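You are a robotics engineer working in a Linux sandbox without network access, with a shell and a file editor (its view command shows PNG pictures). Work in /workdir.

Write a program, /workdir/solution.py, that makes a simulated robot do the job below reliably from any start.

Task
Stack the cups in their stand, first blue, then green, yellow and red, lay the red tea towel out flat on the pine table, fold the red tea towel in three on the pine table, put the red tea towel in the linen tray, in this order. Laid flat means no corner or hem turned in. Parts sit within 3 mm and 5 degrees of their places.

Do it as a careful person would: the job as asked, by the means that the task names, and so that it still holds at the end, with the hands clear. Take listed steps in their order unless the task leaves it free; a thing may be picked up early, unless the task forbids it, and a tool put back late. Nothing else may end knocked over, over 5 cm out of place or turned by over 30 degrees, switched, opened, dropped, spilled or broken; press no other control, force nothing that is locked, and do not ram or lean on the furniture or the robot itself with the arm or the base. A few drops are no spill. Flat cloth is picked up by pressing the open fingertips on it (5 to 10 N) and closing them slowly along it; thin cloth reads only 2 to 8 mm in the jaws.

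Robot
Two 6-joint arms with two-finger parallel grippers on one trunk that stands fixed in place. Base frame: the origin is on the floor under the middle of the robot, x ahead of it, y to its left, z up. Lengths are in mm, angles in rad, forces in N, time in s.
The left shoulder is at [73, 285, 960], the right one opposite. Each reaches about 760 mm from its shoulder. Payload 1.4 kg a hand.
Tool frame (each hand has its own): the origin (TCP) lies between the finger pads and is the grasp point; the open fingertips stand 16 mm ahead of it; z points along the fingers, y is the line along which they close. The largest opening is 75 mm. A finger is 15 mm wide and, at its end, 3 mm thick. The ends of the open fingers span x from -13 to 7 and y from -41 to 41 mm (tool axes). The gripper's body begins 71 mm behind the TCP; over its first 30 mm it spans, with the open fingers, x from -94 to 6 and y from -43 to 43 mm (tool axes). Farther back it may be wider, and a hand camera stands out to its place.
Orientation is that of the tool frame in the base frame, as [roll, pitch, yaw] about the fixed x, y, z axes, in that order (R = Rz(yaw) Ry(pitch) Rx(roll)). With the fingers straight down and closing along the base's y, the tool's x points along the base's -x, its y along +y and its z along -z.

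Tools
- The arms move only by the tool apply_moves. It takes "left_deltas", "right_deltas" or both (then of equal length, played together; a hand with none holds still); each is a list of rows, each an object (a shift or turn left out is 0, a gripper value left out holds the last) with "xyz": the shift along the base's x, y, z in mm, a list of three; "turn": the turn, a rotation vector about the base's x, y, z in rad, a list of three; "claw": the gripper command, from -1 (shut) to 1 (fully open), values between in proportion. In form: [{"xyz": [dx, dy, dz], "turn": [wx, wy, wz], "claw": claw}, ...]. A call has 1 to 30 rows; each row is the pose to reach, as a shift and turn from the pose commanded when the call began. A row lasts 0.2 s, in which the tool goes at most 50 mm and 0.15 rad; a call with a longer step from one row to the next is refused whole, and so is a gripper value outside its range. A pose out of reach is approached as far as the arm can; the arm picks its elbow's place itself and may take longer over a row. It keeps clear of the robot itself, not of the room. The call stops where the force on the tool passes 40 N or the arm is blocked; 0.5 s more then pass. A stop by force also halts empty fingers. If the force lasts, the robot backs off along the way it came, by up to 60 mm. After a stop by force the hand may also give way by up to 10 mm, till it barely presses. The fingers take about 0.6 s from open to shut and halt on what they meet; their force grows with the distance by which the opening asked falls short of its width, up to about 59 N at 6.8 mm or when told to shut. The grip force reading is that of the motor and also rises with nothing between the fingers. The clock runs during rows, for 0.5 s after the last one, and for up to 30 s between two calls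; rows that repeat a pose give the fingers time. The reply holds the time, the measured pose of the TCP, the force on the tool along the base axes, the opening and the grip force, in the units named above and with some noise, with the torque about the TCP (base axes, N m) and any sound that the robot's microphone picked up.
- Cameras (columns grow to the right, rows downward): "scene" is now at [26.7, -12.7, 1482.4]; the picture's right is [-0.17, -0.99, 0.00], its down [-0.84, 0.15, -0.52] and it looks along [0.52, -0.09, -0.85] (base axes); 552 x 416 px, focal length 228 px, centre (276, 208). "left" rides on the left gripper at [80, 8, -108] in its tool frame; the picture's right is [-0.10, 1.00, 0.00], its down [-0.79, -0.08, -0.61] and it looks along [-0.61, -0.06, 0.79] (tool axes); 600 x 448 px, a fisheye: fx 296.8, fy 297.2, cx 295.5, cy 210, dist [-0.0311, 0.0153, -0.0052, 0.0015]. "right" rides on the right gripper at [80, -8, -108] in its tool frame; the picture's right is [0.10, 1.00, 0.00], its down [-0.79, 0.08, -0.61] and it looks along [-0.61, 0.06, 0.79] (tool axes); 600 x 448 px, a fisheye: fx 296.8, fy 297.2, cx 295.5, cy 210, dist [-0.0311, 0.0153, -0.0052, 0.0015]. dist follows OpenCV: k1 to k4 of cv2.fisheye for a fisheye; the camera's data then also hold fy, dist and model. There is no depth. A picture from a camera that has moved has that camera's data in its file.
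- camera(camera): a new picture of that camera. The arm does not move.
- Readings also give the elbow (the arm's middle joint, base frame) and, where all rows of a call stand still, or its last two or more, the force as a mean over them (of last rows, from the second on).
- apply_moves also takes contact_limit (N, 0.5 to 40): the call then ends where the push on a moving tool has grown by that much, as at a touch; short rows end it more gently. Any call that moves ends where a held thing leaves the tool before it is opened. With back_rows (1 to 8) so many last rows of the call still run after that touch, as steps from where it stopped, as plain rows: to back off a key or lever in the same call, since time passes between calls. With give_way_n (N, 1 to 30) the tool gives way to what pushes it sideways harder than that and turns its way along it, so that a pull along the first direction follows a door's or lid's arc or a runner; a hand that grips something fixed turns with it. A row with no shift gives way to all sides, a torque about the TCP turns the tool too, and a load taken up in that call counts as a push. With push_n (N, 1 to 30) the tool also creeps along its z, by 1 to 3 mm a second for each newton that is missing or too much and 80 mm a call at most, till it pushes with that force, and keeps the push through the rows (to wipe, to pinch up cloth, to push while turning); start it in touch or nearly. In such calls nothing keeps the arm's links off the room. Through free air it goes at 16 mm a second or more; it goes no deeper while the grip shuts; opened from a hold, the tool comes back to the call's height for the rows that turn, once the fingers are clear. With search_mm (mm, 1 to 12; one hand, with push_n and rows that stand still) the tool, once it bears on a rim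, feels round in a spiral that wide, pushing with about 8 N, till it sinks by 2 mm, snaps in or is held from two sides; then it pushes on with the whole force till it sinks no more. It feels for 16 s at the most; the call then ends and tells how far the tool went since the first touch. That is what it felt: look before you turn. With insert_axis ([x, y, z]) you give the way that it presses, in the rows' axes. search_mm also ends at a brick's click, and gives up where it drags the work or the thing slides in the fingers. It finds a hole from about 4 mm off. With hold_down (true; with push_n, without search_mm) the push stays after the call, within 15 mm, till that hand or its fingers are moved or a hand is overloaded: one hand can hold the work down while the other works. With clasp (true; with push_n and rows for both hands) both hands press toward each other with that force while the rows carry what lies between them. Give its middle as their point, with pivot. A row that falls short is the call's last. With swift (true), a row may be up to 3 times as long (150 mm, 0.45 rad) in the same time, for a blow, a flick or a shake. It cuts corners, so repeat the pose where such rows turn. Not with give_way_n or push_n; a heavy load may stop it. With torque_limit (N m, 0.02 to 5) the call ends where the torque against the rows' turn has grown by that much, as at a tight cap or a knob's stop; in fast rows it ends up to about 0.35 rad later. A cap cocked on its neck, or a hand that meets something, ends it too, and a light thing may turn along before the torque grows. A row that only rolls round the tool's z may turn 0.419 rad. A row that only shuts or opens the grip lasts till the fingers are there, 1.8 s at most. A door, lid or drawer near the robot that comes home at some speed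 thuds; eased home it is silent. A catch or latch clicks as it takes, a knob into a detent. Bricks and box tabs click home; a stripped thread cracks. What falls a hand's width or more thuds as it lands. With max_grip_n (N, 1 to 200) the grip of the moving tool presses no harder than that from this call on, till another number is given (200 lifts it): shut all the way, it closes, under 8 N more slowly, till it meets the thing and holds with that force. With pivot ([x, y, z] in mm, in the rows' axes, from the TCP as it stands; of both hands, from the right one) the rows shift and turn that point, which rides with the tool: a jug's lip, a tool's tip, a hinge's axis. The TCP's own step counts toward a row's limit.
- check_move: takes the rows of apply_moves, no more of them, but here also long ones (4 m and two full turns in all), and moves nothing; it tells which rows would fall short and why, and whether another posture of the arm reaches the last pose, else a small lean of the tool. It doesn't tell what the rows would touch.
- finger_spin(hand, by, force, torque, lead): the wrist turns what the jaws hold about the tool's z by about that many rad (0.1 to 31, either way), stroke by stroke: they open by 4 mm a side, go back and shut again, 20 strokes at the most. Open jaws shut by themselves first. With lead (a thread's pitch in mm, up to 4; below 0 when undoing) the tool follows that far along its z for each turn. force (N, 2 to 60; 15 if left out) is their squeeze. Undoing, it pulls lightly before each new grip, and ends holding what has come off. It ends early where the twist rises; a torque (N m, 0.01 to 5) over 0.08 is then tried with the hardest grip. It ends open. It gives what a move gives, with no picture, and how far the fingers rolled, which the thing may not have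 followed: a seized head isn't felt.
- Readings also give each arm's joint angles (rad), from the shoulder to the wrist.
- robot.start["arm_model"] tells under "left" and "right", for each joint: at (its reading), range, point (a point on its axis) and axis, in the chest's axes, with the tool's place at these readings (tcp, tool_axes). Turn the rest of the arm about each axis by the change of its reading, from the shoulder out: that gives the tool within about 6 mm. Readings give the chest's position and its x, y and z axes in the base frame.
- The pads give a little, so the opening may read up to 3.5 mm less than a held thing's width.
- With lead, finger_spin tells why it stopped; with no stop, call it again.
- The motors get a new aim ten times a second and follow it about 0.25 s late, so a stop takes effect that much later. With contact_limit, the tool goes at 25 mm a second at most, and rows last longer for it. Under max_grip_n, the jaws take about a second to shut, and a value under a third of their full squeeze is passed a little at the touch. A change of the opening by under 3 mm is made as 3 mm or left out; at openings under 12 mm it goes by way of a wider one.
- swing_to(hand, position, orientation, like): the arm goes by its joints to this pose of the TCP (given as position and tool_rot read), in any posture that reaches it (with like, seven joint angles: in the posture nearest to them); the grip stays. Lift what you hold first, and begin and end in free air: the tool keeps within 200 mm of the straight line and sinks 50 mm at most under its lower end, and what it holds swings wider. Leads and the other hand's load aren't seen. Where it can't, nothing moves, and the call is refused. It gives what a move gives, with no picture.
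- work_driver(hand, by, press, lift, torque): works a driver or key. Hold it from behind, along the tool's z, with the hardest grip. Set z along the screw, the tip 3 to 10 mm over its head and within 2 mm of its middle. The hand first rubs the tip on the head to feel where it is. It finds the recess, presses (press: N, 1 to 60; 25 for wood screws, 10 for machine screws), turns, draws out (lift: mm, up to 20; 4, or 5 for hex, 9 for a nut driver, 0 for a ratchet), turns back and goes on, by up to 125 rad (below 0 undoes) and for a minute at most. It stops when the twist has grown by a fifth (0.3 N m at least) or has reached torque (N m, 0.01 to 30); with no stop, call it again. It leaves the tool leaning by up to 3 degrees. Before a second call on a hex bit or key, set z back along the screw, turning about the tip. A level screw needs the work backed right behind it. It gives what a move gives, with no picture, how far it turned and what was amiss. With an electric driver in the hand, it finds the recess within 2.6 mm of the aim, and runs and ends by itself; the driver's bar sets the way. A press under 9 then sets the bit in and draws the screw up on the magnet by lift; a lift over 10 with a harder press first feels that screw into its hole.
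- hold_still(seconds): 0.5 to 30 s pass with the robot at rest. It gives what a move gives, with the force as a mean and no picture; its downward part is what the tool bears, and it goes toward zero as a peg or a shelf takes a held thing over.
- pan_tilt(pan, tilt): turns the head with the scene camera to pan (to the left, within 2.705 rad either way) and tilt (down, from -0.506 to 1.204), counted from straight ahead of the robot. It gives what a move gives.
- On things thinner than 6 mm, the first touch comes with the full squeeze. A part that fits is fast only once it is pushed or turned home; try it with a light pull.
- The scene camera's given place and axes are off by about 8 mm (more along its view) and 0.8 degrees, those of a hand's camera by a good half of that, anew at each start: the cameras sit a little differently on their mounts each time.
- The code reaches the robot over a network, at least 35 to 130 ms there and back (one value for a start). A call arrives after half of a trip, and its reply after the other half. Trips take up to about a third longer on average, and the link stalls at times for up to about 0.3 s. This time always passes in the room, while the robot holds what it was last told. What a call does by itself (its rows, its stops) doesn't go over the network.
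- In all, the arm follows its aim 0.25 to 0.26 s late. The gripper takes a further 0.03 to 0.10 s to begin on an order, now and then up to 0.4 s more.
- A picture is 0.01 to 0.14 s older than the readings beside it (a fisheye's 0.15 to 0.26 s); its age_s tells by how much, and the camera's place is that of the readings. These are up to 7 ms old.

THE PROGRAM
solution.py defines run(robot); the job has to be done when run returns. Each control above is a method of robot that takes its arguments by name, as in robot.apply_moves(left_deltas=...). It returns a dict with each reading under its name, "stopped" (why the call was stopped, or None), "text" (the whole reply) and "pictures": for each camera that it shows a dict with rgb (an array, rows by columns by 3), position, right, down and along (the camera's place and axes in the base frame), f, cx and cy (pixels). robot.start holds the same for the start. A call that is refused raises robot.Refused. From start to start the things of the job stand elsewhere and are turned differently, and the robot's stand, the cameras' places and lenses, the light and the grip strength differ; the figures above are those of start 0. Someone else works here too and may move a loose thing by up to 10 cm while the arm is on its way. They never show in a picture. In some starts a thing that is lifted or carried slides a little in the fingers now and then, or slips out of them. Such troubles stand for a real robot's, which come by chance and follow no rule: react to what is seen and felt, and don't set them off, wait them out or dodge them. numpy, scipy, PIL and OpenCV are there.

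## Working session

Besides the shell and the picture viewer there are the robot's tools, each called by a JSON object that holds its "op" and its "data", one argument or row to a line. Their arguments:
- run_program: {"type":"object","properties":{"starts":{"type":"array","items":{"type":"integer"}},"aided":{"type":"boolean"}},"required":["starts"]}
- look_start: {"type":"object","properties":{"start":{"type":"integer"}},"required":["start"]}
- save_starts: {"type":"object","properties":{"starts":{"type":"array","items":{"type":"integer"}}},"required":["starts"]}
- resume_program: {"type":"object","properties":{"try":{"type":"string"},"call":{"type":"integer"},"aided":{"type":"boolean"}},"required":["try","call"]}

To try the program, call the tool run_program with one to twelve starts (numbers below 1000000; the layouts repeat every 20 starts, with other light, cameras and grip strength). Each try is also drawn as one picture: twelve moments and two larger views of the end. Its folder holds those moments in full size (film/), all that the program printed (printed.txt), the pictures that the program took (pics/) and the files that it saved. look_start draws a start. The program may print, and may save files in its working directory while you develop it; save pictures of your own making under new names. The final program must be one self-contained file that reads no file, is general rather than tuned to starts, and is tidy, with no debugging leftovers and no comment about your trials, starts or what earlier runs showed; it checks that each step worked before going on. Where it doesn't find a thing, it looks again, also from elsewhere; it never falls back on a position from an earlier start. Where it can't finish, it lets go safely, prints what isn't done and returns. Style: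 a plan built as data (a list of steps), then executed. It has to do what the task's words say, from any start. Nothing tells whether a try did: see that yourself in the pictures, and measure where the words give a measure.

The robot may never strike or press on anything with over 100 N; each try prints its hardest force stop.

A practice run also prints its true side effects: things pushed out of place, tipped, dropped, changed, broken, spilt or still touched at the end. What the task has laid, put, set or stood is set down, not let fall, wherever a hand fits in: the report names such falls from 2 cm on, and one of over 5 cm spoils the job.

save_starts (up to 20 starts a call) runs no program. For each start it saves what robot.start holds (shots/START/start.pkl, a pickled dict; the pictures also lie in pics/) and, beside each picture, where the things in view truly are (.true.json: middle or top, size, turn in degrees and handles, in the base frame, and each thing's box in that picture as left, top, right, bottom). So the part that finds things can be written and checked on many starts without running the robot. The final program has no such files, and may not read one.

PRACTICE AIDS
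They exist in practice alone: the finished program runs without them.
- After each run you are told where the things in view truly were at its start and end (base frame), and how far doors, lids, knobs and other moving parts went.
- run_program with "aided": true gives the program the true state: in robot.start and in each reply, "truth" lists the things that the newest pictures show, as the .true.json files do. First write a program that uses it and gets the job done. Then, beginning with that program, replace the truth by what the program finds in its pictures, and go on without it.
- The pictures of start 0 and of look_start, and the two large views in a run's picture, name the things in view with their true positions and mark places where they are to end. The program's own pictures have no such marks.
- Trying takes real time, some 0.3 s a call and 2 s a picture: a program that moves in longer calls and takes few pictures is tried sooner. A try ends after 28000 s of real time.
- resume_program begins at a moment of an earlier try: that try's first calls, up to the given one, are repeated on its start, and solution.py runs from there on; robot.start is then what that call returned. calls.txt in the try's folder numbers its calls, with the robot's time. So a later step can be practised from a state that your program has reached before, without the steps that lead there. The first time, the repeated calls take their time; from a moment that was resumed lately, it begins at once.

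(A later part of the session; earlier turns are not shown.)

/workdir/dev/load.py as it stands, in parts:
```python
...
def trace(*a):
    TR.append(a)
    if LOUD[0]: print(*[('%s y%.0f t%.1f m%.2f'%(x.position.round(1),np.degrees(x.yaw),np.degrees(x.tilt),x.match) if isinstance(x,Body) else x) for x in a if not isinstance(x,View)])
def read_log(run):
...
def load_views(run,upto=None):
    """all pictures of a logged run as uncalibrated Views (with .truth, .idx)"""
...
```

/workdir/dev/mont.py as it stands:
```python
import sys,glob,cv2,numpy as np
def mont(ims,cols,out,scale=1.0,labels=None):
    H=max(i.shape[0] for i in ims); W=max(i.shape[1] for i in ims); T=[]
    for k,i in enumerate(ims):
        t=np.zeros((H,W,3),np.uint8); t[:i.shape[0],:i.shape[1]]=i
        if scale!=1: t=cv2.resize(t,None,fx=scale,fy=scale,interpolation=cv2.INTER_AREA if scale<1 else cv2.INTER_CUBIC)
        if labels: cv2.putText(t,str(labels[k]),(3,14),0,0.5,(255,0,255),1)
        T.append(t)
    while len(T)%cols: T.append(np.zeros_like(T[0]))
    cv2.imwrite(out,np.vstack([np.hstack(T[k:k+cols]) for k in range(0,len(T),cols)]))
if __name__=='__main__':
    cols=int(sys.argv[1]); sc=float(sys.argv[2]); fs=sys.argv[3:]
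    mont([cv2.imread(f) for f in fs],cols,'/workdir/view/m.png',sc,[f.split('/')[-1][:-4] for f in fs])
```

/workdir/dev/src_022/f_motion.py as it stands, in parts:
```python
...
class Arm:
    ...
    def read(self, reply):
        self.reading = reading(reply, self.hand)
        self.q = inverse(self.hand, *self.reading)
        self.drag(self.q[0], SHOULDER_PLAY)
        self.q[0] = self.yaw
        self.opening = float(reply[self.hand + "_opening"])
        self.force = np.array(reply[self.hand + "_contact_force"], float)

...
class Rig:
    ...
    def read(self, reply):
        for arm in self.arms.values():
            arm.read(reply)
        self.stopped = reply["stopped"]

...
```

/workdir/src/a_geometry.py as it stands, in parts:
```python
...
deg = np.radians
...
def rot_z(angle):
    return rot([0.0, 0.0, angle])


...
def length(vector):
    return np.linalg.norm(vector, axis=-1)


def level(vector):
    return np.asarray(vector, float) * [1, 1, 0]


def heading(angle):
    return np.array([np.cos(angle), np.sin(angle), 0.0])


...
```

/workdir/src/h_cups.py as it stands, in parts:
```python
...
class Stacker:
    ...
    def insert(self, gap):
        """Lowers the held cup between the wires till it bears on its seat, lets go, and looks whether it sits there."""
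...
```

View /workdir/view/m.png

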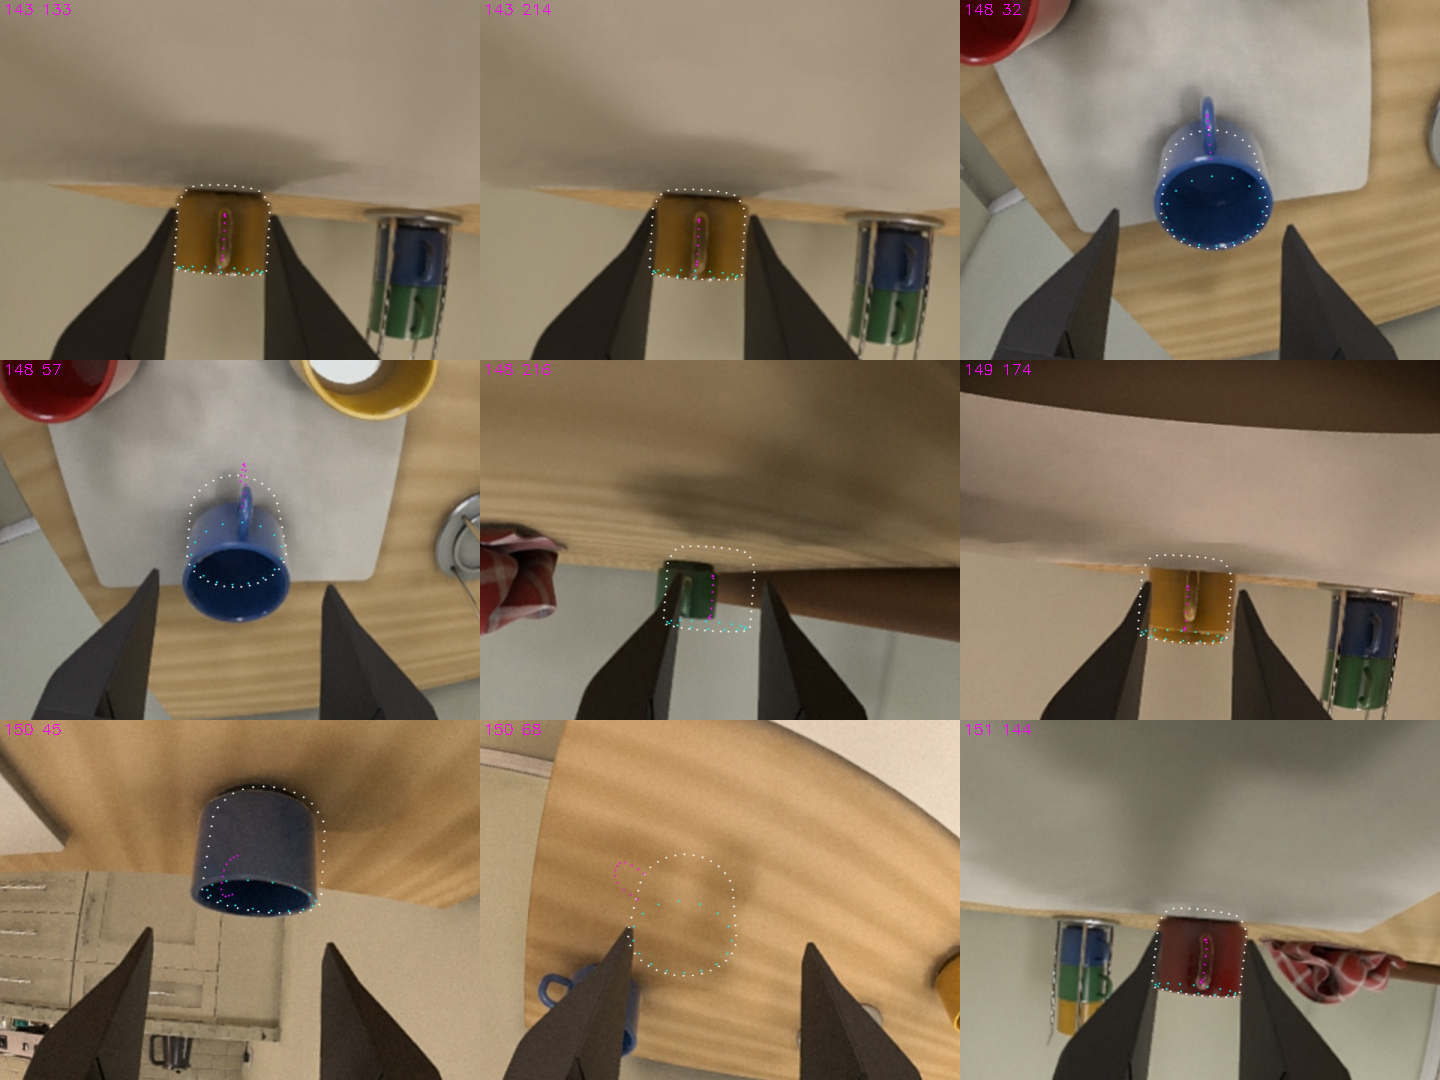

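```bash
cd /workdir; for s in 140 141 142 143 144 145 147 148 149 150 151; do python3 - $s <<'EOF'
import sys; sys.path.insert(0,'/workdir/dev')
from load import *
import re
s=sys.argv[1]; log=read_log('039_start'+s); T=log[0][2]['truth']
C=np.array([t['centre'] for t in T if 'stacking' in t['name']],float); S=np.array([t['centre'] for t in T if 'stand' in t['name']][0],float)
L=open('/workdir/runs/039_start%s/trace.txt'%s).read().splitlines(); out=[]
for l in L[:60]:
    if ' found ' in l and len(out)<4:
        p=np.array(l.split('[')[1].split(']')[0].split(),float)+[0,0,23]; k=length(C-p).argmin(); out.append(str((p-C[k]).round().astype(int)))
    if ' STOCK ' in l:
        p=np.array(l.split('[')[1].split(']')[0].split(),float); out.append('stand %s'%(p-S)[:2].round()); break
print(s,[l for l in L if 'AGREE' in l][0][6:],*out)
EOF
done; grep -vE "cup_at|standspots|stand_at|tinge|found" runs/039_start149/trace.txt | awk '$1>=229 && $1<=297' | cut -c1-200
```

```text
140  AGREE 0.95 0.83 0.86 [ -4 -13   2] [11 -8 -3] [-6  6 -1] [15 -4 -5] stand [ 2. -3.]
141  AGREE 0.93 0.88 0.8 [-7 -9  2] [1 8 0] [-4 13  2] [-4  3 -2] stand [4. 2.]
142  AGREE 0.98 0.86 0.8 [  4 -14   2] [-3  8  2] [ -6 -12  -2] [ -1 -10   5] stand [2. 2.]
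143  AGREE 0.98 0.85 0.91 [ -1 -12   2] [ -2 -11   1] [  1 -11  -3] [8 3 0] stand [ 5. -0.]
144  AGREE 1.0 0.77 0.84 [ 5 -7  4] [  5 -14  -2] [-24 -15  23] [0 5 1] stand [ 5. -1.]
145  AGREE 0.99 0.94 0.85 [  5 -11   3] [-7 -8  2] [9 6 1] [12 -7  2] stand [4. 0.]
147  AGREE 0.93 0.82 0.88 [ 0  5 48] [-10   9   0] [-10  -7  -1] [-2 -8  4] stand [ 2. -2.]
148  AGREE 0.99 0.87 0.93 [ 17 -11  -4] [  0 -12   1] [15 -9 -5] [  1 -19  -3] stand [ 2. -3.]
149  AGREE 0.99 0.8 0.9 [2 3 1] [-14   7   2] [ 4 -2 48] [ 2 -6  0] stand [-2.  1.]
150  AGREE 0.98 0.84 0.88 [-12  -2   2] [ 5  2 -2] [ 6 -4  1] [ 7 -2  3] stand [ 3. -1.]
151  AGREE 0.99 0.81 0.91 [-2 -6  2] [-11   0   1] [-5  2 -3] [-10   2   1] stand [5. 2.]
250 436s fill yellow [0.0, 0.0, 0.0, 0.0, 0.0, 0.0, 0.0, 0.0]
250 436s STOCK [ 540.2 -207.7  740. ] y10 t0.0 m0.00 ['blue', 'green']
251 436s fill yellow [0.7]
251 436s fill red [0.96]
251 436s ADVANCE yellow 2 []
253 446s see yellow [ 488.1 -343.4  743.5] y176 t0.8 m0.85 [ 488.6 -344.8  740.9] y176 t5.1 m0.76 True
255 448s see yellow [ 488.6 -344.8  740.9] y176 t5.1 m0.76 [ 494.2 -344.5  739.2] y176 t6.4 m0.57 True
258 454s shut 5.1 [45.6 -0.  28.6]
261 459s held 0.9 [50.   0.1 26.9] [-0.3  1.2  0. ] 1
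261 459s both  [ 541.3 -209.   912.3] y-170 t1.5 m0.90 [ 541.3 -209.   912.3] y-170 t1.5 m0.90 [ 540.2 -207.7  740. ] y10 t0.0 m0.00 [ 544.1 -205.7  740. ] y-170 t0.0 m0.46 [-4.2 -1.3 -0. ]
261 459s fill green [0.93]
263 460s held 0.97 [49.6  0.6 26.9] [-0.  1. -0.] 1
263 460s both  [ 540.3 -205.   901.6] y-170 t0.5 m0.97 [ 540.3 -205.   901.6] y-170 t0.5 m0.97 [ 541.9 -206.   740. ] y10 t0.0 m0.00 [ 543.3 -206.4  740. ] y-170 t0.0 m0.50 [-1.4  0.6 -0. ]
263 460s fill green [0.83]
265 463s lower 123.0 [ 1.8  0.9 -1.3] [-0.5  1.2  0.5]
266 464s lower 97.0 [ 1.   0.3 -0.1] [-0.5  0.5  0.4]
267 466s lower 88.0 [-0.2  0.1  2.3] [-2.  -0.2  2.5]
268 467s lower 83.0 [-4.7  0.   7.2] [-1.7 -2.   1.6]
271 471s see yellow [ 542.7 -206.5  824. ] y-170 t0.0 m0.00 [ 548.  -204.6  826.3] y-170 t1.1 m0.56 [-5.6 -0.9  2.3]
272 472s DONE stack the yellow cup
274 476s fill red [0.96]
274 476s ADVANCE red 2 []
276 480s see red [ 296.  -399.2  748.2] y154 t1.6 m0.95 [ 293.7 -396.7  753.6] y154 t2.7 m0.84 True
278 484s shut 53.7 [ 0.5 -0.6 32.5]
280 488s down 53.5 [ 1.2 -0.7  3.1]
283 492s see red [ 389.2 -376.5  748. ] y142 t0.0 m0.95 [ 389.6 -378.2  752.7] y142 t2.5 m0.82 True
285 495s fill red [0.95]
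285 495s ADVANCE red 2 []
287 500s see red [ 390.5 -378.4  752.7] y142 t0.0 m0.82 [ 392.8 -377.7  749.6] y142 t2.1 m0.99 True
289 502s see red [ 393.6 -377.9  749.6] y142 t0.0 m0.99 [ 394.8 -379.3  747.8] y142 t1.5 m0.83 True
292 508s shut 5.2 [46.2  0.  28.5]
295 514s held 0.94 [46.9 -0.4 29.9] [0.1 0.9 0. ] 1
295 514s both  [ 534.4 -209.3  904.1] y-170 t2.6 m0.94 [ 534.4 -209.3  904.1] y-170 t2.6 m0.94 [ 542.7 -206.5  740. ] y10 t0.0 m0.00 [ 549.8 -203.9  740. ] y-170 t0.0 m0.40 [-7.5 -1.3  0. ]
295 514s fill yellow [0.59]
295 514s SLIP the stand is not where it was
297 520s down 5.2 [7.7 0.8 2. ]
```

```bash
cd /workdir; ls runs/039_start149/*.jpg runs/039_start142/*.jpg | xargs -n1 basename | tr '\n' ' '; grep -vE "cup_at|standspots|stand_at|tinge|found|fill" runs/039_start142/trace.txt | awk '$1>=100 && $1<=253' | cut -c1-200 | grep -vE "ADVANCE|held"
```

```text
t032_see.jpg t040_see.jpg t044_see.jpg t067_see.jpg t075_see.jpg t079_see.jpg t081_see.jpg t086_both.jpg t088_both.jpg t090_both.jpg t099_see.jpg t104_see.jpg t112_see.jpg t116_see.jpg t118_see.jpg t123_both.jpg t130_see.jpg t154_see.jpg t162_see.jpg t166_see.jpg t168_see.jpg t173_both.jpg t175_both.jpg t177_both.jpg t186_see.jpg t191_see.jpg t193_see.jpg t198_both.jpg t200_both.jpg t232_see.jpg t234_see.jpg t239_both.jpg t241_both.jpg t243_both.jpg t251_see.jpg t032_see.jpg t040_see.jpg t044_see.jpg t074_see.jpg t076_see.jpg t081_both.jpg t083_both.jpg t085_both.jpg t093_see.jpg t098_see.jpg t105_see.jpg t109_see.jpg t111_see.jpg t116_both.jpg t124_see.jpg t129_see.jpg t158_see.jpg t160_see.jpg t168_see.jpg t172_see.jpg t174_see.jpg t199_see.jpg t201_see.jpg t226_see.jpg t228_see.jpg t253_see.jpg t255_see.jpg t261_both.jpg t263_both.jpg t271_see.jpg t276_see.jpg t283_see.jpg t287_see.jpg t289_see.jpg t295_both.jpg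 t322_see.jpg t324_see.jpg t331_both.jpg t358_see.jpg t360_see.jpg t367_both.jpg t394_see.jpg t396_see.jpg t402_both.jpg t404_both.jpg t431_see.jpg t433_see.jpg t467_see.jpg t469_see.jpg t501_see.jpg t531_see.jpg t538_see.jpg t542_see.jpg t544_see.jpg t569_see.jpg t576_see.jpg t580_see.jpg t582_see.jpg t607_see.jpg t614_see.jpg t618_see.jpg t620_see.jpg t625_both.jpg t627_both.jpg 100 177s DONE stack the blue cup
104 188s see green [ 597.2 -384.8  741.5] y-84 t2.7 m0.90 [ 594.3 -383.5  746.4] y-84 t2.5 m0.90 True
107 193s shut 53.3 [-1.4 -2.6 33. ]
109 200s down 53.3 [-3.  -0.3  6. ]
112 203s see green [ 584.3 -389.   740. ] y170 t0.0 m0.90 [ 582.6 -386.8  746.9] y170 t1.8 m0.88 True
116 213s see green [ 583.3 -387.   746.9] y170 t0.0 m0.88 [ 582.7 -388.2  744.4] y170 t1.7 m0.96 True
118 216s see green [ 583.4 -388.2  744.4] y170 t0.0 m0.96 [ 585.8 -389.   745.9] y170 t0.8 m0.88 True
120 220s shut 5.2 [44.6 -0.  30.2]
123 226s both  [ 519.3 -182.3  912. ] y-163 t2.0 m0.90 [ 519.3 -182.3  912. ] y-163 t2.0 m0.90 [ 518.1 -181.2  740. ] y17 t0.0 m0.00 [ 520.7 -180.1  740. ] y-163 t0.0 m0.38 [-2.8 -0.2 -0. ]
125 229s lower 123.0 [ 0.6 -0.2 -0.8] [-0.5  1.   0.5]
126 231s lower 58.0 [ 1.4  0.6 -0.1] [-0.4  0.4  0.4]
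127 233s lower 49.0 [-5.5  0.2  7.4] [-0.7 -0.6  1.8]
130 236s see green [ 519.3 -180.6  785. ] y-163 t0.0 m0.00 [ 518.6 -178.1  783.7] y-163 t0.7 m0.29 [ 0.  -2.5 -1.3]
131 238s SLIP the green cup is not seen on its seat
151 260s STOCK [ 519.3 -180.6  740. ] y17 t0.0 m0.00 ['blue', 'green']
151 260s DONE stack the green cup
154 272s see yellow [ 416.  -482.   745.2] y22 t1.9 m0.95 [ 409.2 -473.1  755.1] y22 t3.0 m0.91 True
157 277s shut 53.6 [-0.9  2.2 33.1]
159 284s down 53.3 [-1.8  0.8  7.8]
162 287s see yellow [ 524.2 -429.   740. ] y164 t0.0 m0.95 [ 523.5 -428.6  746.2] y166 t2.4 m0.82 True
166 297s see yellow [ 524.4 -428.8  746.1] y166 t0.0 m0.82 [ 526.2 -431.2  744.1] y166 t2.2 m0.99 True
168 300s see yellow [ 527.1 -431.2  744. ] y166 t0.0 m0.99 [ 532.1 -431.8  746.5] y166 t0.9 m0.67 True
170 304s shut 5.2 [44.9  0.  27.5]
173 310s both  [ 515.7 -181.   906.9] y-163 t0.1 m0.90 [ 515.7 -181.   906.9] y-163 t0.1 m0.90 [ 519.3 -180.6  740. ] y17 t0.0 m0.00 [ 524.1 -177.9  740. ] y-163 t0.0 m0.40 [-5.3 -1.2 -0. ]
175 311s both  [ 523.  -179.   904.2] y-163 t0.4 m0.90 [ 523.  -179.   904.2] y-163 t0.4 m0.90 [ 520.9 -178.9  740. ] y17 t0.0 m0.00 [ 524.4 -178.5  740. ] y-163 t0.0 m0.38 [-3.5  0.7 -0. ]
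177 312s both  [ 522.3 -178.7  902.8] y-163 t0.1 m0.90 [ 522.3 -178.7  902.8] y-163 t0.1 m0.90 [ 522.8 -179.1  740. ] y17 t0.0 m0.00 [ 525.2 -177.7  740. ] y-163 t0.0 m0.41 [-2.7 -0.6 -0. ]
179 315s lower 123.0 [ 1.7  0.6 -2.2] [1.2 0.  1.1]
182 318s lower 97.0 [-3.3 -0.4  4.7] [-4.  -1.   2.1]
183 320s lower 88.0 [-9.9  0.  12.9] [-3.1 -0.5  5.1]
186 324s see yellow [ 523.9 -178.1  824. ] y-163 t0.0 m0.00 [ 527.6 -177.3  825.9] y-163 t1.5 m0.56 [-3.8  0.3  1.9]
187 325s DONE stack the yellow cup
191 334s see red [ 548.4 -308.3  742.5] y180 t2.3 m0.93 [ 550.  -309.1  743.6] y180 t1.4 m1.00 True
193 337s see red [ 550.5 -309.2  743.6] y180 t0.0 m1.00 [ 550.  -309.6  745.7] y180 t0.9 m0.80 True
195 341s shut 4.9 [44.9  0.  28.4]
198 346s both  [ 522.2 -180.4  914.9] y-163 t1.5 m0.90 [ 522.2 -180.4  914.9] y-163 t1.5 m0.90 [ 523.9 -178.1  740. ] y17 t0.0 m0.00 [ 526.2 -174.3  740. ] y-163 t0.0 m0.27 [-3.3 -2.9 -0. ]
200 347s both  [ 524.7 -175.4  902.4] y-163 t0.6 m0.87 [ 524.7 -175.4  902.4] y-163 t0.6 m0.87 [ 524.6 -174.8  740. ] y17 t0.0 m0.00 [ 527.6 -176.5  740. ] y-163 t0.0 m0.33 [-2.4  2.5 -0. ]
204 352s lower 136.0 [-9.8  0.  10.7] [0.2 0.5 4.4]
205 354s SLIP the red cup does not go into the stand
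207 360s down 4.9 [ 6.4 -1.3  3.2]
229 386s STOCK [ 526.5 -176.8  740. ] y17 t0.0 m0.00 ['blue', 'green', 'yellow']
232 394s see red [ 551.8 -370.   742.6] y-164 t2.6 m0.94 [ 552.8 -369.2  743.2] y-164 t1.6 m0.98 True
234 396s see red [ 553.5 -369.1  743.1] y-164 t0.0 m0.98 [ 552.1 -370.   745.3] y-164 t0.8 m0.97 True
236 400s shut 5.2 [45.5 -0.  29. ]
239 406s both  [ 521.2 -174.   904.9] y-163 t1.7 m0.93 [ 521.2 -174.   904.9] y-163 t1.7 m0.93 [ 526.5 -176.8  740. ] y17 t0.0 m0.00 [ 525.4 -178.7  740. ] y-163 t0.0 m0.32 [ 1.6  1.4 -0. ]
241 407s both  [ 526.1 -179.7  900.1] y-163 t0.7 m0.94 [ 526.1 -179.7  900.1] y-163 t0.7 m0.94 [ 526.1 -178.4  740. ] y17 t0.0 m0.00 [ 526.5 -175.4  740. ] y-163 t0.0 m0.29 [-1.2 -2.8  0. ]
243 408s both  [ 526.4 -177.6  902.6] y-163 t0.1 m0.93 [ 526.4 -177.6  902.6] y-163 t0.1 m0.93 [ 525.9 -175.6  740. ] y17 t0.0 m0.00 [ 527.3 -174.2  740. ] y-163 t0.0 m0.28 [-1.7 -0.9 -0. ]
247 413s lower 136.0 [-4.6  0.5  5.6] [-0.5 -0.6  2.5]
248 414s lower 127.0 [-9.5  1.1 13.9] [-2.2 -1.4  4.4]
251 418s see red [ 526.5 -174.4  863. ] y-163 t0.0 m0.00 [ 526.3 -178.6  865. ] y-163 t0.8 m0.60 [1.4 4.  2. ]
252 419s DONE stack the red cup
253 419s SURVEY 0.19 [161.9 234.6] 515.23 99.91 lane 64.0 TRUE 0.19 top 810 [[491,53,741],[442,-93,742],[469,-147,761],[581,-10,741]] sides [154  63 178 110]
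253 419s DO crown
```

```bash
cd /workdir; python3 - <<'EOF'
import sys; sys.path.insert(0,'/workdir/dev')
from load import *
ims=[];lab=[]
for s,c in [(142,130),(142,186),(142,251),(149,271),(149,124),(141,None),(145,None),(150,None)]:
    run='039_start%d'%s
    if c is None: c=[int(l.split()[0]) for l in open('runs/%s/trace.txt'%run) if ' see yellow' in l and 'm0.00' in l][-1]
    log,V=load_views(run,{c}); v=V[0]
    ims.append(cv2.resize(v.rgb[60:300,180:420,::-1],None,fx=2,fy=2,interpolation=cv2.INTER_CUBIC)); lab.append('%d %d'%(s,c))
mont(ims,4,'view/m.png',0.85,lab)
EOF
sed -n 1,40p src/d_things.py
```

```text
# ---------------------------------------------------------------- cups, stand, board and tray

CUP_CHROMA = {"blue": (-0.29, -0.5), "green": (-0.63, 0.63), "yellow": (0.3, 1.6), "red": (1.1, 0.25)}
NEUTRAL_CHROMA = np.array([0.12, 0.25])
CUP_RADIUS, CUP_HEIGHT, CUP_PITCH, HANDLE_TUBE = 27.0, 46.0, 39.0, 2.7
HANDLE_LINE = np.array([[r, 0, z] for r, z in ((29, 38.5), (33, 38.5), (37, 38.2), (41, 36.5), (43.5, 33), (44.3, 29),
                                               (44.3, 25), (43.5, 21.5), (41, 18.3), (37, 16.8), (33, 16.5), (29, 16.5))])
STAND_RADIUS, STAND_FLOOR, STAND_HEIGHT, WIRE_RADIUS = 40.0, 6.0, 151.0, 2.0
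WIRE_PROFILE = ((6.0, 32.0), (135.0, 32.0), (151.0, 36.5))
BOARD_HALF, BOARD_TOP = np.array([95.0, 90.0]), TABLE_Z + 8
TRAY_HALF, TRAY_FLOOR, TRAY_TOP = np.array([175.0, 100.0]), TABLE_Z + 6, TABLE_Z + 35


def first(findings):
    return next(filter(None, findings), None)


def rings(profile, count=48):
    """Points on a surface of revolution given as (radius, height) pairs."""
    angles = np.linspace(0, 2 * np.pi, count, endpoint=False)
    return np.vstack([np.c_[r * np.cos(angles), r * np.sin(angles), np.full(count, z)] for r, z in profile])


CUP_BODY = rings(((21.5, 0), (22.8, 1.3), (26, 7), (26.6, 8.5), (26.6, 45), (25.7, 46)))
CUP_MOUTH = rings(((24.3, 45.2),))
CUP_MIDDLE = CUP_HEIGHT / 2 * UP
HANDLE_TURNS = deg(np.arange(0, 360, 2))
TOPPLED_STANCES = [rot([np.pi, 0, 0])] + [rot_z(turn) @ rot([0, -np.pi / 2, 0]) for turn in deg(np.arange(0, 360, 30))]
STAND_DISC = rings(((39.5, 0), (40, 1), (40, 4), (38, 6)))
TRAY_HULL = np.vstack([rings(((12, 2), (12, 34)), 16) + corner for corner in box((163, -163), (88, -88), [0])])


def wire_points(heights):
    """Points of the stand's four wires at the given heights, in the stand's axes."""
    radii = np.interp(heights, *np.transpose(WIRE_PROFILE))
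    return np.array([heading(np.pi / 4 + k * np.pi / 2) * radii[:, None] + UP * heights[:, None] for k in range(4)])
```

View /workdir/view/m.png

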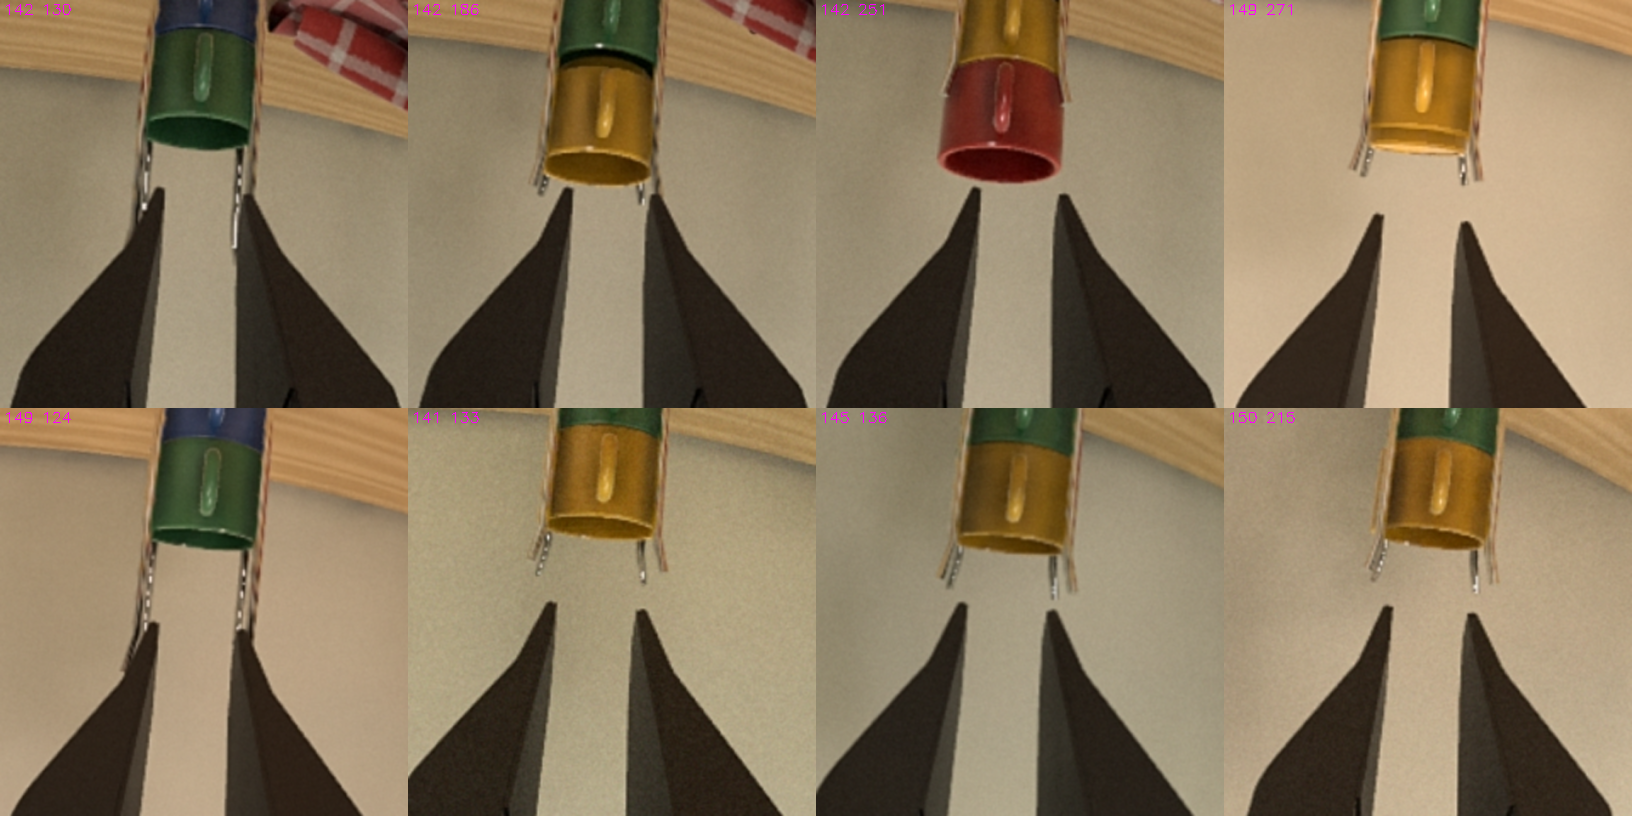

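```bash
cd /workdir; cat > dev/ins.py <<'EOF'
import sys; sys.path.insert(0,'/workdir/dev')
from load import *
import re
for pat in sys.argv[1:]:
  for d in sorted(glob.glob('/workdir/runs/%s*'%pat)):
    run=d.split('/')[-1]; L=open(d+'/trace.txt').read().splitlines(); log=read_log(run)
    def truth(n,name):
        for k in range(n,0,-1):
            t=[t for t in (log[k][2].get('truth') or []) if name in t['name']] if log[k] else []
            if t and log[k][2].get('pictures'): return t
    vec=lambda l:[np.array(x.split(),float) for x in re.findall(r'\[([-\d. ]+)\]',l)]
    out=[]
    for l in L:
        p=l.split()
        if len(p)<3: continue
        if p[2]=='both':
            v=vec(l); t=truth(int(p[0]),'stand')[0]; yaw=np.radians(float(re.findall(r'y(-?\d+)',l)[-1])); e=lambda x:(rot_z(-yaw)@level(x-np.array(t['centre'])))[0]
            out.append('%+.0f>%+.0f'%(e(v[2]),e(v[3])))
        if p[2]=='lower': out.append('L%.0f%+.0f'%(float(p[3]),vec(l)[0][2]))
        if p[2]=='see' and 'm0.00 [' in l:
            v=vec(l); z=[t['centre'][2] for t in truth(int(p[0]),'stacking') if length(np.array(t['centre'][:2])-v[0][:2])<25]
            print(run[-3:],p[0],p[3][0],' '.join(out),'| fit',v[-1][[0,2]],l.split(' m')[-1][:4],'true',max(z)-23-v[0][2] if z else None); out=[]
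        if p[2]=='SLIP' and out: print(run[-3:],p[0],' ',' '.join(out),' '.join(p[3:])); out=[]
EOF
python3 dev/ins.py 039 032_start12 032_start130 032_start132
```

```text
140 127 b -3>-8 -8>-10 -10>-8 L123-0 L19+1 L10-1 L5+5 | fit [ 1.1 -0.1] 0.84 true 0.0
140 160 g -5>-7 L123+0 L58-0 L49+1 L44+1 | fit [2.5 2.5] 0.85 true 0.0
140 180 y -6>-7 L123-1 L97+1 L88+0 L83+3 | fit [-9.3 -1.6] 0.62 true 0.0
140 204 r -7>-8 -7>-9 L136+0 L127+2 L122+3 | fit [-3.6 -0.2] 0.88 true 0.0
141 65 b -4>-7 -7>-6 L123+1 L19+1 L10-0 L5+0 | fit [ 1.2 -1. ] 0.84 true 0.0
141 100 g -6>-4 L123-4 L58-0 L49+1 L44+3 | fit [-11.1  -1.5] 0.89 true 0.0
141 133 y -5>-4 L123+3 L97-1 L88+1 L83+1 | fit [-10.1  -1.5] 0.88 true 0.0
141 171 r -5>-9 -7>-9 -8>-10 L136+2 L127-3 L122+2 | fit [-1.7  0.6] 0.96 true 0.0
142 99 b -3>-9 -9>-10 -11>-11 L123+4 L19-2 L10+6 | fit [ 2.2 -3.8] 0.56 true 1.0
142 130 g -3>-6 L123-1 L58-0 L49+7 | fit [ 0.  -1.3] 0.29 true 1.0
142 186 y +1>-5 -1>-5 -3>-6 L123-2 L97+5 L88+13 | fit [-3.8  1.9] 0.56 true 7.0
142 205   +0>-3 -2>-4 L136+11 the red cup does not go into the stand
142 251 r -3>-1 -2>-3 -3>-4 L136+6 L127+14 | fit [1.4 2. ] 0.60 true 6.0
143 83 b -5>-5 -5>-5 L123+2 L19+1 L10+0 L5+2 | fit [-1.9  0.6] 0.82 true 0.0
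143 115 g -5>-4 L123-0 L58+1 L49-1 L44+3 | fit [-8.7  0.3] 0.81 true 0.0
143 256 y -5>-4 -4>-4 L123+2 L97+0 L88+1 L83+3 | fit [-4.3  1.2] 0.62 true 0.0
143 290 r -4>-8 -6>-11 -8>-7 L136+1 L127+4 | fit [-3.8  2. ] 0.95 true 0.0
144 110 b -5>-8 -8>-8 -8>-7 L123+3 L19-1 L10+5 | fit [0.7 2.5] 0.46 true 1.0
144 133 g -5>-4 L123+2 L58+0 L49+4 | fit [ 0.9 -2.5] 0.38 true 1.0
144 165 y -5>-3 L123+2 L97-2 L88+6 | fit [-0.9 -3.6] 0.56 true 2.0
144 198 r -4>-9 -6>-7 L136+3 L127+12 | fit [1.4 4.4] 0.65 true 1.0
145 71 b -4>-3 L123+3 L19-1 L10+2 L5+6 | fit [ 2.7 -2.9] 0.52 true 0.0
145 103 g -2>-4 L123-0 L58-1 L49+1 L44+6 | fit [ 1.1 -2.5] 0.46 true 0.0
145 136 y -3>-7 -5>-6 L123+2 L97+1 L88+1 L83+6 | fit [-1.7 -2. ] 0.65 true 0.0
145 155 r -5>-3 L136+1 L127+2 L122+5 | fit [-0.4 -0.9] 0.58 true 0.0
147 88 b -1>+0 L123-1 L19-1 L10+0 L5+5 | fit [0.8 2.7] 0.85 true 0.0
147 121 g +2>+0 L123-0 L58-1 L49+0 L44+5 | fit [-0.8  2. ] 0.50 true 0.0
147 153 y +1>-2 L123+3 L97-1 L88-0 L83+5 | fit [-0.3  2. ] 0.60 true 0.0
147 189 r -0>-3 -1>+2 +0>+0 L136-0 L127+0 L122+4 | fit [-5.8  2. ] 0.57 true 0.0
148 128   -11>-11 L123+22 the blue cup does not go into the stand
148 198 b -2>-5 -5>-5 L123+0 L19-0 L10+1 L5+6 | fit [-1.8  1.7] 0.77 true 0.0
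148 255 g -2>-4 L123-1 L58+1 L49+3 | fit [-10.4  -0. ] 0.82 true 0.0
148 292 y -3>-7 -5>-9 -7>-6 L123+0 L97-0 L88+1 L83+3 | fit [-7.   0.3] 0.85 true 0.0
148 326 r -7>-14 -8>-6 -7>-8 L136+1 L127+5 | fit [-5.5  0.6] 0.91 true 0.0
149 93 b +1>-5 -5>-0 -0>-1 L123+1 L19+1 L10+1 L5+2 | fit [-2.2 -1.4] 0.69 true 0.0
149 124 g -0>+0 L123-1 L58+1 L49+2 L44+1 | fit [-11.8  -1.7] 0.89 true 0.0
149 271 y -0>-4 -2>-4 L123-1 L97-0 L88+2 L83+7 | fit [-5.6  2.3] 0.56 true 7.0
149 295   +2>-5 the stand is not where it was
149 331   +2>-6 the stand is not where it was
149 367   +2>-4 the stand is not where it was
149 404   +2>-6 +0>-4 the stand is not where it was
149 627   +0>-5 -2>-2 the stand is not where it was
150 115   -3>-2 -2>-0 L123+9 the blue cup does not go into the stand
150 160 b -0>-1 L123-1 L19-1 L10+2 L5+3 | fit [-3.3 -1.1] 0.71 true 0.0
150 194 g -1>-1 -1>-2 L123+2 L58+0 L49-2 L44+3 | fit [-9.8 -0.3] 0.84 true 0.0
150 215 y -1>-2 L123-3 L97-1 L88+4 | fit [-0.6  1.6] 0.59 true 0.0
150 249 r -2>-3 -3>-4 L136-1 L127+4 | fit [-4.5  1.5] 0.83 true 0.0
151 59 b -4>-5 L123-2 L19-1 L10+6 | fit [ 0.6 -3.8] 0.54 true 0.0
151 91 g -2>-3 L123+1 L58+0 L49+7 | fit [-0.5  4. ] 0.71 true 0.0
151 126 y -0>-3 -2>-1 L123-0 L97-0 L88+4 | fit [-2.9  2.8] 0.62 true 0.0
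151 190 r -2>-10 -3>-2 -3>-6 L136-4 L127+1 L122+5 | fit [-7.2  1.6] 0.59 true 0.0
121 59   -4>-9 -9>-10 -10>-12 L123+8 the blue cup does not go into the stand
121 115 b -3>-9 -9>-7 L123+1 L19+0 L10-1 L5+4 | fit [-3.4  1.2] 0.71 true 0.0
121 147 g -5>-7 L123+3 L58-1 L49+2 L44+4 | fit [-0.5  2.6] 0.56 true 0.0
121 231 y -6>-8 -7>-7 L123-2 L97-0 L88-0 L83+4 | fit [-2.7  2.1] 0.74 true 0.0
121 269 r -7>-12 -9>-11 L136-0 L127+1 L122+6 | fit [-3.5  2.1] 0.83 true 0.0
127 59 b -0>-1 L123-1 L19-0 L10+2 L5+6 | fit [-3.3  1.5] 0.79 true 0.0
127 92 g +1>-2 L123+2 L58+0 L49+0 L44+4 | fit [0.2 2.3] 0.69 true 0.0
127 124 y -0>-1 L123-0 L97+0 L88+1 L83+4 | fit [-3.7  1.2] 0.75 true 0.0
127 159 r -1>-6 -3>-2 L136-1 L127+1 L122+4 | fit [-4.7  2.1] 0.88 true 0.0
128 59 b -3>-5 L123+2 L19-1 L10+1 L5+2 | fit [-1.9 -1.6] 0.89 true 0.0
128 90 g -5>-4 L123+2 L58+0 L49+0 L44+0 | fit [-10.4  -2.3] 0.85 true 0.0
128 112 y -5>-5 -5>-4 L123-0 L97-0 L88-1 L83+2 | fit [-10.7  -2.3] 0.86 true 0.0
128 138 r -4>-4 -4>-0 -2>-3 L136+1 L127+2 L122+2 | fit [-5.6 -0.5] 0.95 true 0.0
129 111 b +0>-4 -4>-2 L123+1 L19-1 L10+3 | fit [-3.3  1.6] 0.73 true 0.0
129 132 g -0>+0 L123+2 L58+0 L49+4 | fit [-0.5  1.2] 0.56 true 0.0
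129 154 y +0>-1 L123+0 L97-2 L88+4 | fit [-1.9  0.7] 0.63 true 0.0
129 189 r -1>-3 -2>+2 -0>+2 L136-0 L127+2 L122+5 | fit [-3.8  1.1] 0.58 true 0.0
130 88 b -4>-3 L123-0 L19-0 L10+1 L5+4 | fit [-0.2  2.4] 0.69 true 0.0
130 126 g -3>-5 -4>-4 L123+2 L58+0 L49+1 L44+5 | fit [-0.5  2.7] 0.50 true 0.0
130 146 y -3>-5 L123+0 L97+0 L88+0 L83+5 | fit [-2.4 -3.3] 0.54 true 0.0
130 178 r -4>-11 -6>-8 L136+1 L127+1 L122+5 | fit [-3.3  2.5] 0.60 true 0.0
132 76 b -2>-4 -4>-4 -4>-4 L123-2 L19+0 L10+2 L5+5 | fit [-2.   0.5] 0.81 true 0.0
132 111 g -2>-4 L123+4 L58-0 L49+1 L44+3 | fit [-8.3  0.4] 0.78 true 0.0
132 132 y -3>-4 L123+3 L97-0 L88-0 L83+3 | fit [-6.2  0.8] 0.77 true 0.0
132 166 r -4>-4 -4>-9 -6>-9 L136-0 L127+6 | fit [-1.6  1.2] 0.92 true 0.0
```

```bash
cd /workdir; cat > dev/offs.py <<'EOF'
import sys; sys.path.insert(0,'/workdir/dev')
from load import *
A=[]
for pat in sys.argv[1:]:
  for d in sorted(glob.glob('/workdir/runs/%s*'%pat)):
    run=d.split('/')[-1]; log=read_log(run)
    T=[e[2]['truth'] for e in log if e and e[2].get('truth') and e[2].get('pictures') and sum('stacking' in t['name'] or 'stand' in t['name'] for t in e[2]['truth'])==5]
    if not T: continue
    T=T[-1]; s=[t for t in T if 'stand' in t['name']][0]; C=sorted([t for t in T if 'stacking' in t['name']],key=lambda t:t['centre'][2])
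    if not A: print(s,C[0])
    if C[-1]['centre'][2]<880: continue
    o=[(rot_z(-deg(c['yaw']))@(np.array(c['centre'])-s['centre']))[:2]-[10,0] for c in C]; A.append(o)
    print(run,' '.join('(%+.1f %+.1f)'%tuple(x) for x in o),[c['tilt'] for c in C],[round((c['yaw']-s['yaw']+45)%90-45) for c in C],'MAX %.1f'%length(np.array(o)).max())
A=np.array(A); print(A.mean(0),A.std(0))
EOF
python3 dev/offs.py 039 032 031
```

```text
{'name': 'wire cup stand', 'centre': [659.0, -487.0, 815.0], 'size': [80.0, 80.0, 151.0], 'yaw': 39.0, 'tilt': 0, 'foot_top_z': [740.0, 891.0]} {'name': 'stacking cup', 'centre': [653.0, -481.0, 769.0], 'size': [74.0, 54.0, 46.0], 'yaw': 132.0, 'tilt': 0, 'foot_top_z': [746.0, 792.0]}
039_start140 (-1.5 +0.4) (-2.0 -1.0) (-2.8 -0.4) (-3.6 +0.1) [0, 0, 0, 0] [3, -2, -2, -1] MAX 3.6
039_start141 (-0.1 -1.0) (-0.1 -1.0) (-1.9 +0.2) (-2.9 +0.1) [0, 0, 0, 0] [1, 1, 1, 2] MAX 2.9
039_start142 (-1.5 +0.1) (+1.4 -0.5) (-0.8 -0.6) (+6.8 +0.4) [6, 6, 12, 12] [3, 1, -1, -1] MAX 6.8
039_start143 (+1.1 +0.8) (-0.8 +1.0) (-1.9 +0.2) (-2.8 +0.8) [0, 0, 0, 0] [0, 0, 0, 4] MAX 2.9
039_start144 (-1.0 +0.5) (-0.0 +0.2) (+2.0 +0.0) (+5.0 -0.8) [5, 5, 5, 27] [2, 4, 0, 8] MAX 5.0
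039_start145 (-1.1 +0.1) (-2.0 +0.5) (-2.4 -0.4) (-3.7 -0.8) [0, 0, 0, 0] [0, 0, 0, 0] MAX 3.8
039_start147 (-0.2 +0.7) (-0.7 +1.8) (-1.6 +2.0) (-0.7 +1.8) [0, 0, 0, 0] [-2, -1, 0, -1] MAX 2.6
039_start148 (-0.8 -0.9) (-1.5 -1.0) (-3.4 -1.3) (-3.3 -0.5) [0, 0, 0, 0] [7, 0, -1, -8] MAX 3.7
039_start150 (+0.3 -0.3) (-1.9 -0.2) (-0.9 +1.5) (-2.8 +0.3) [0, 0, 0, 0] [0, 0, 0, 0] MAX 2.8
039_start151 (-0.9 -0.1) (-0.5 -0.1) (-0.2 -1.4) (-1.6 -1.3) [0, 0, 0, 0] [9, -3, -1, 3] MAX 2.0
032_start121 (-1.0 -0.9) (-2.0 -0.8) (-2.0 -0.7) (-2.9 +0.0) [0, 0, 0, 0] [0, 0, -1, 2] MAX 2.9
032_start127 (-0.5 -0.1) (-0.2 +0.9) (-1.1 +1.2) (-2.1 +1.4) [0, 0, 0, 0] [0, 0, 0, 1] MAX 2.5
032_start128 (+1.0 -0.0) (+2.0 +1.0) (+2.0 +1.0) (+3.0 +0.0) [0, 0, 0, 0] [0, 0, 0, 0] MAX 3.0
032_start129 (-1.5 +0.1) (-1.6 +1.3) (-0.4 +2.0) (-0.6 +1.1) [0, 0, 0, 0] [11, 3, 3, 3] MAX 2.1
032_start130 (-0.6 +0.2) (-2.2 +0.9) (-2.8 +0.3) (-3.3 -0.5) [0, 0, 0, 0] [-1, 1, -1, -1] MAX 3.4
032_start132 (-1.5 -0.6) (-3.0 -1.5) (-3.7 -1.0) (-4.2 +0.3) [0, 0, 0, 0] [0, -3, -1, 7] MAX 4.2
032_start134 (-1.1 +0.6) (-1.5 +1.0) (-1.5 +1.0) (-1.8 -0.1) [0, 0, 0, 0] [9, 0, 0, 1] MAX 1.8
032_start135 (-1.2 -1.3) (-1.9 -0.3) (-2.8 -0.7) (-3.6 -0.0) [0, 0, 0, 0] [-4, -7, 0, 0] MAX 3.6
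032_start137 (-0.6 +0.7) (-1.5 -0.4) (-2.3 -1.2) (-3.6 +0.3) [0, 0, 0, 0] [4, -2, -1, -1] MAX 3.6
032_start138 (-1.5 -0.5) (-2.4 -0.6) (-2.4 -0.6) (-4.6 -0.3) [0, 0, 0, 0] [1, -1, -1, -1] MAX 4.6
031_start100 (-0.8 +0.4) (-1.4 -0.4) (-2.0 -1.2) (-1.2 -1.8) [0, 0, 0, 0] [8, -1, -1, -1] MAX 2.3
031_start104 (+0.4 -1.0) (-1.6 -1.4) (-0.6 -1.4) (-2.8 -0.8) [0, 0, 0, 0] [-3, -3, -2, -2] MAX 2.9
031_start105 (-1.1 +0.2) (-2.9 +1.1) (-2.0 +0.7) (-2.0 +0.5) [0, 0, 0, 0] [-1, -1, -1, 0] MAX 3.1
031_start106 (-0.6 +0.5) (-1.5 +0.7) (-2.0 -0.7) (-3.3 -0.2) [0, 0, 0, 0] [-11, -1, -1, -1] MAX 3.3
031_start111 (-0.9 -0.3) (-2.0 -0.7) (-2.0 -0.6) (-2.0 +0.4) [0, 0, 0, 0] [9, -1, -2, -2] MAX 2.1
031_start113 (-0.2 -0.2) (-2.4 +0.1) (-2.4 -0.0) (-2.4 +0.1) [0, 0, 0, 0] [1, 0, 1, 0] MAX 2.4
031_start116 (+1.4 -0.6) (-0.0 -0.3) (-0.2 -1.5) (-1.6 -1.3) [0, 0, 0, 0] [-1, -1, -2, -2] MAX 2.1
031_start119 (-0.2 +0.3) (-0.5 -0.4) (+0.0 -1.9) (-0.6 -1.4) [0, 0, 0, 0] [-1, -2, -1, 4] MAX 1.9
[[-0.57 -0.08]
 [-1.24 -0.01]
 [-1.51 -0.19]
 [-1.76 -0.08]] [[0.8  0.58]
 [1.16 0.88]
 [1.36 1.06]
 [2.58 0.82]]
```

```bash
cd /workdir; cat > dev/budget.py <<'EOF'
import sys; sys.path.insert(0,'/workdir/dev')
from load import *
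import re
R={c:[] for c in 'bgyr'}
vec=lambda l:[np.array(x.split(),float) for x in re.findall(r'\[([-\d. ]+)\]',l)]
for pat in sys.argv[1:]:
  for d in sorted(glob.glob('/workdir/runs/%s*'%pat)):
    run=d.split('/')[-1]; L=open(d+'/trace.txt').read().splitlines(); log=read_log(run)
    def pair(n):
        T=log[n][2].get('truth') or []; s=[t for t in T if 'stand' in t['name']]
        if not s: return None
        s=s[0]; C=[t for t in T if 'stacking' in t['name'] and length(np.array(t['centre'][:2])-s['centre'][:2])<30]
        if not C: return None
        c=max(C,key=lambda t:t['centre'][2]); return np.array(s['centre']),np.array(c['centre'])-10*heading(deg(c['yaw'])),c
    first=last=None; low=[]
    for l in L:
        p=l.split()
        if len(p)<3: continue
        if p[2]=='SLIP': first=last=None; low=[]
        if p[2]=='both': last=(int(p[0]),vec(l),deg(float(re.findall(r'y(-?\d+)',l)[-1]))); first=first or last
        if p[2]=='lower': low.append((float(p[3]),vec(l)[0]))
        if p[2]=='see' and 'm0.00 [' in l and last:
            a,b=pair(last[0]),pair(int(p[0]))
            if a and b:
                e=lambda x:(rot_z(-last[2])@level(x))[0]; v=last[1]; final=vec(l)[0]
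                true_rel=e(a[1]-a[0])
                R[p[3][0]].append([e(v[0]-v[3])-true_rel, e(v[0]-v[2])-true_rel, e(v[0]-final)-true_rel, e(v[0]-a[1]), e(b[1]-a[1])-e(final-v[0]), [m for h,m in low if True][-3 if len(low)>3 else -2][0], e(b[0]-a[0]), e(b[1]-b[0]), b[2]['tilt']])
            first=last=None; low=[]
print('cols: (held-wirefit) err, (held-prior) err, (held-used) err, held-true, extra travel, miss at lowest+13, stand pushed, final offset, tilt')
for c,r in R.items(): r=np.array(r); print(c,len(r),'mean',r.mean(0),'\n      std',r.std(0),'\n      med',np.median(r,0))
EOF
python3 dev/budget.py 039 032 031
```

```text
cols: (held-wirefit) err, (held-prior) err, (held-used) err, held-true, extra travel, miss at lowest+13, stand pushed, final offset, tilt
b 32 mean [-0.36 -0.33 -0.36 -5.1  -2.61  0.27 -1.53 -0.73  0.44] 
      std [1.99 2.13 1.99 1.78 1.58 0.56 1.56 0.77 1.69] 
      med [-0.37 -0.56 -0.37 -5.45 -2.74  0.35 -1.44 -0.81  0.  ]
g 31 mean [-0.29 -1.2  -0.74 -4.56 -2.25  0.13 -0.38 -1.12  0.39] 
      std [2.2  1.79 1.88 1.72 1.81 0.87 1.08 1.41 1.47] 
      med [-0.75 -1.6  -0.55 -4.58 -2.58  0.2   0.   -1.5   0.  ]
y 29 mean [-0.51 -0.68 -0.59 -4.4  -2.21 -0.1  -0.32 -1.29  6.76] 
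      std [ 1.87  1.49  1.55  2.03  1.28  0.85  1.21  1.57 32.81] 
      med [-0.44 -0.76 -0.58 -4.53 -2.13  0.    0.   -1.51  0.  ]
r 28 mean [ 1.45  1.03  1.24 -4.02 -0.59 -0.6   0.   -1.83  1.36] 
      std [2.95 2.1  2.42 1.91 2.82 1.3  0.2  2.59 5.34] 
      med [ 1.7   1.12  1.74 -4.29 -0.74 -0.25  0.   -2.75  0.  ]
```

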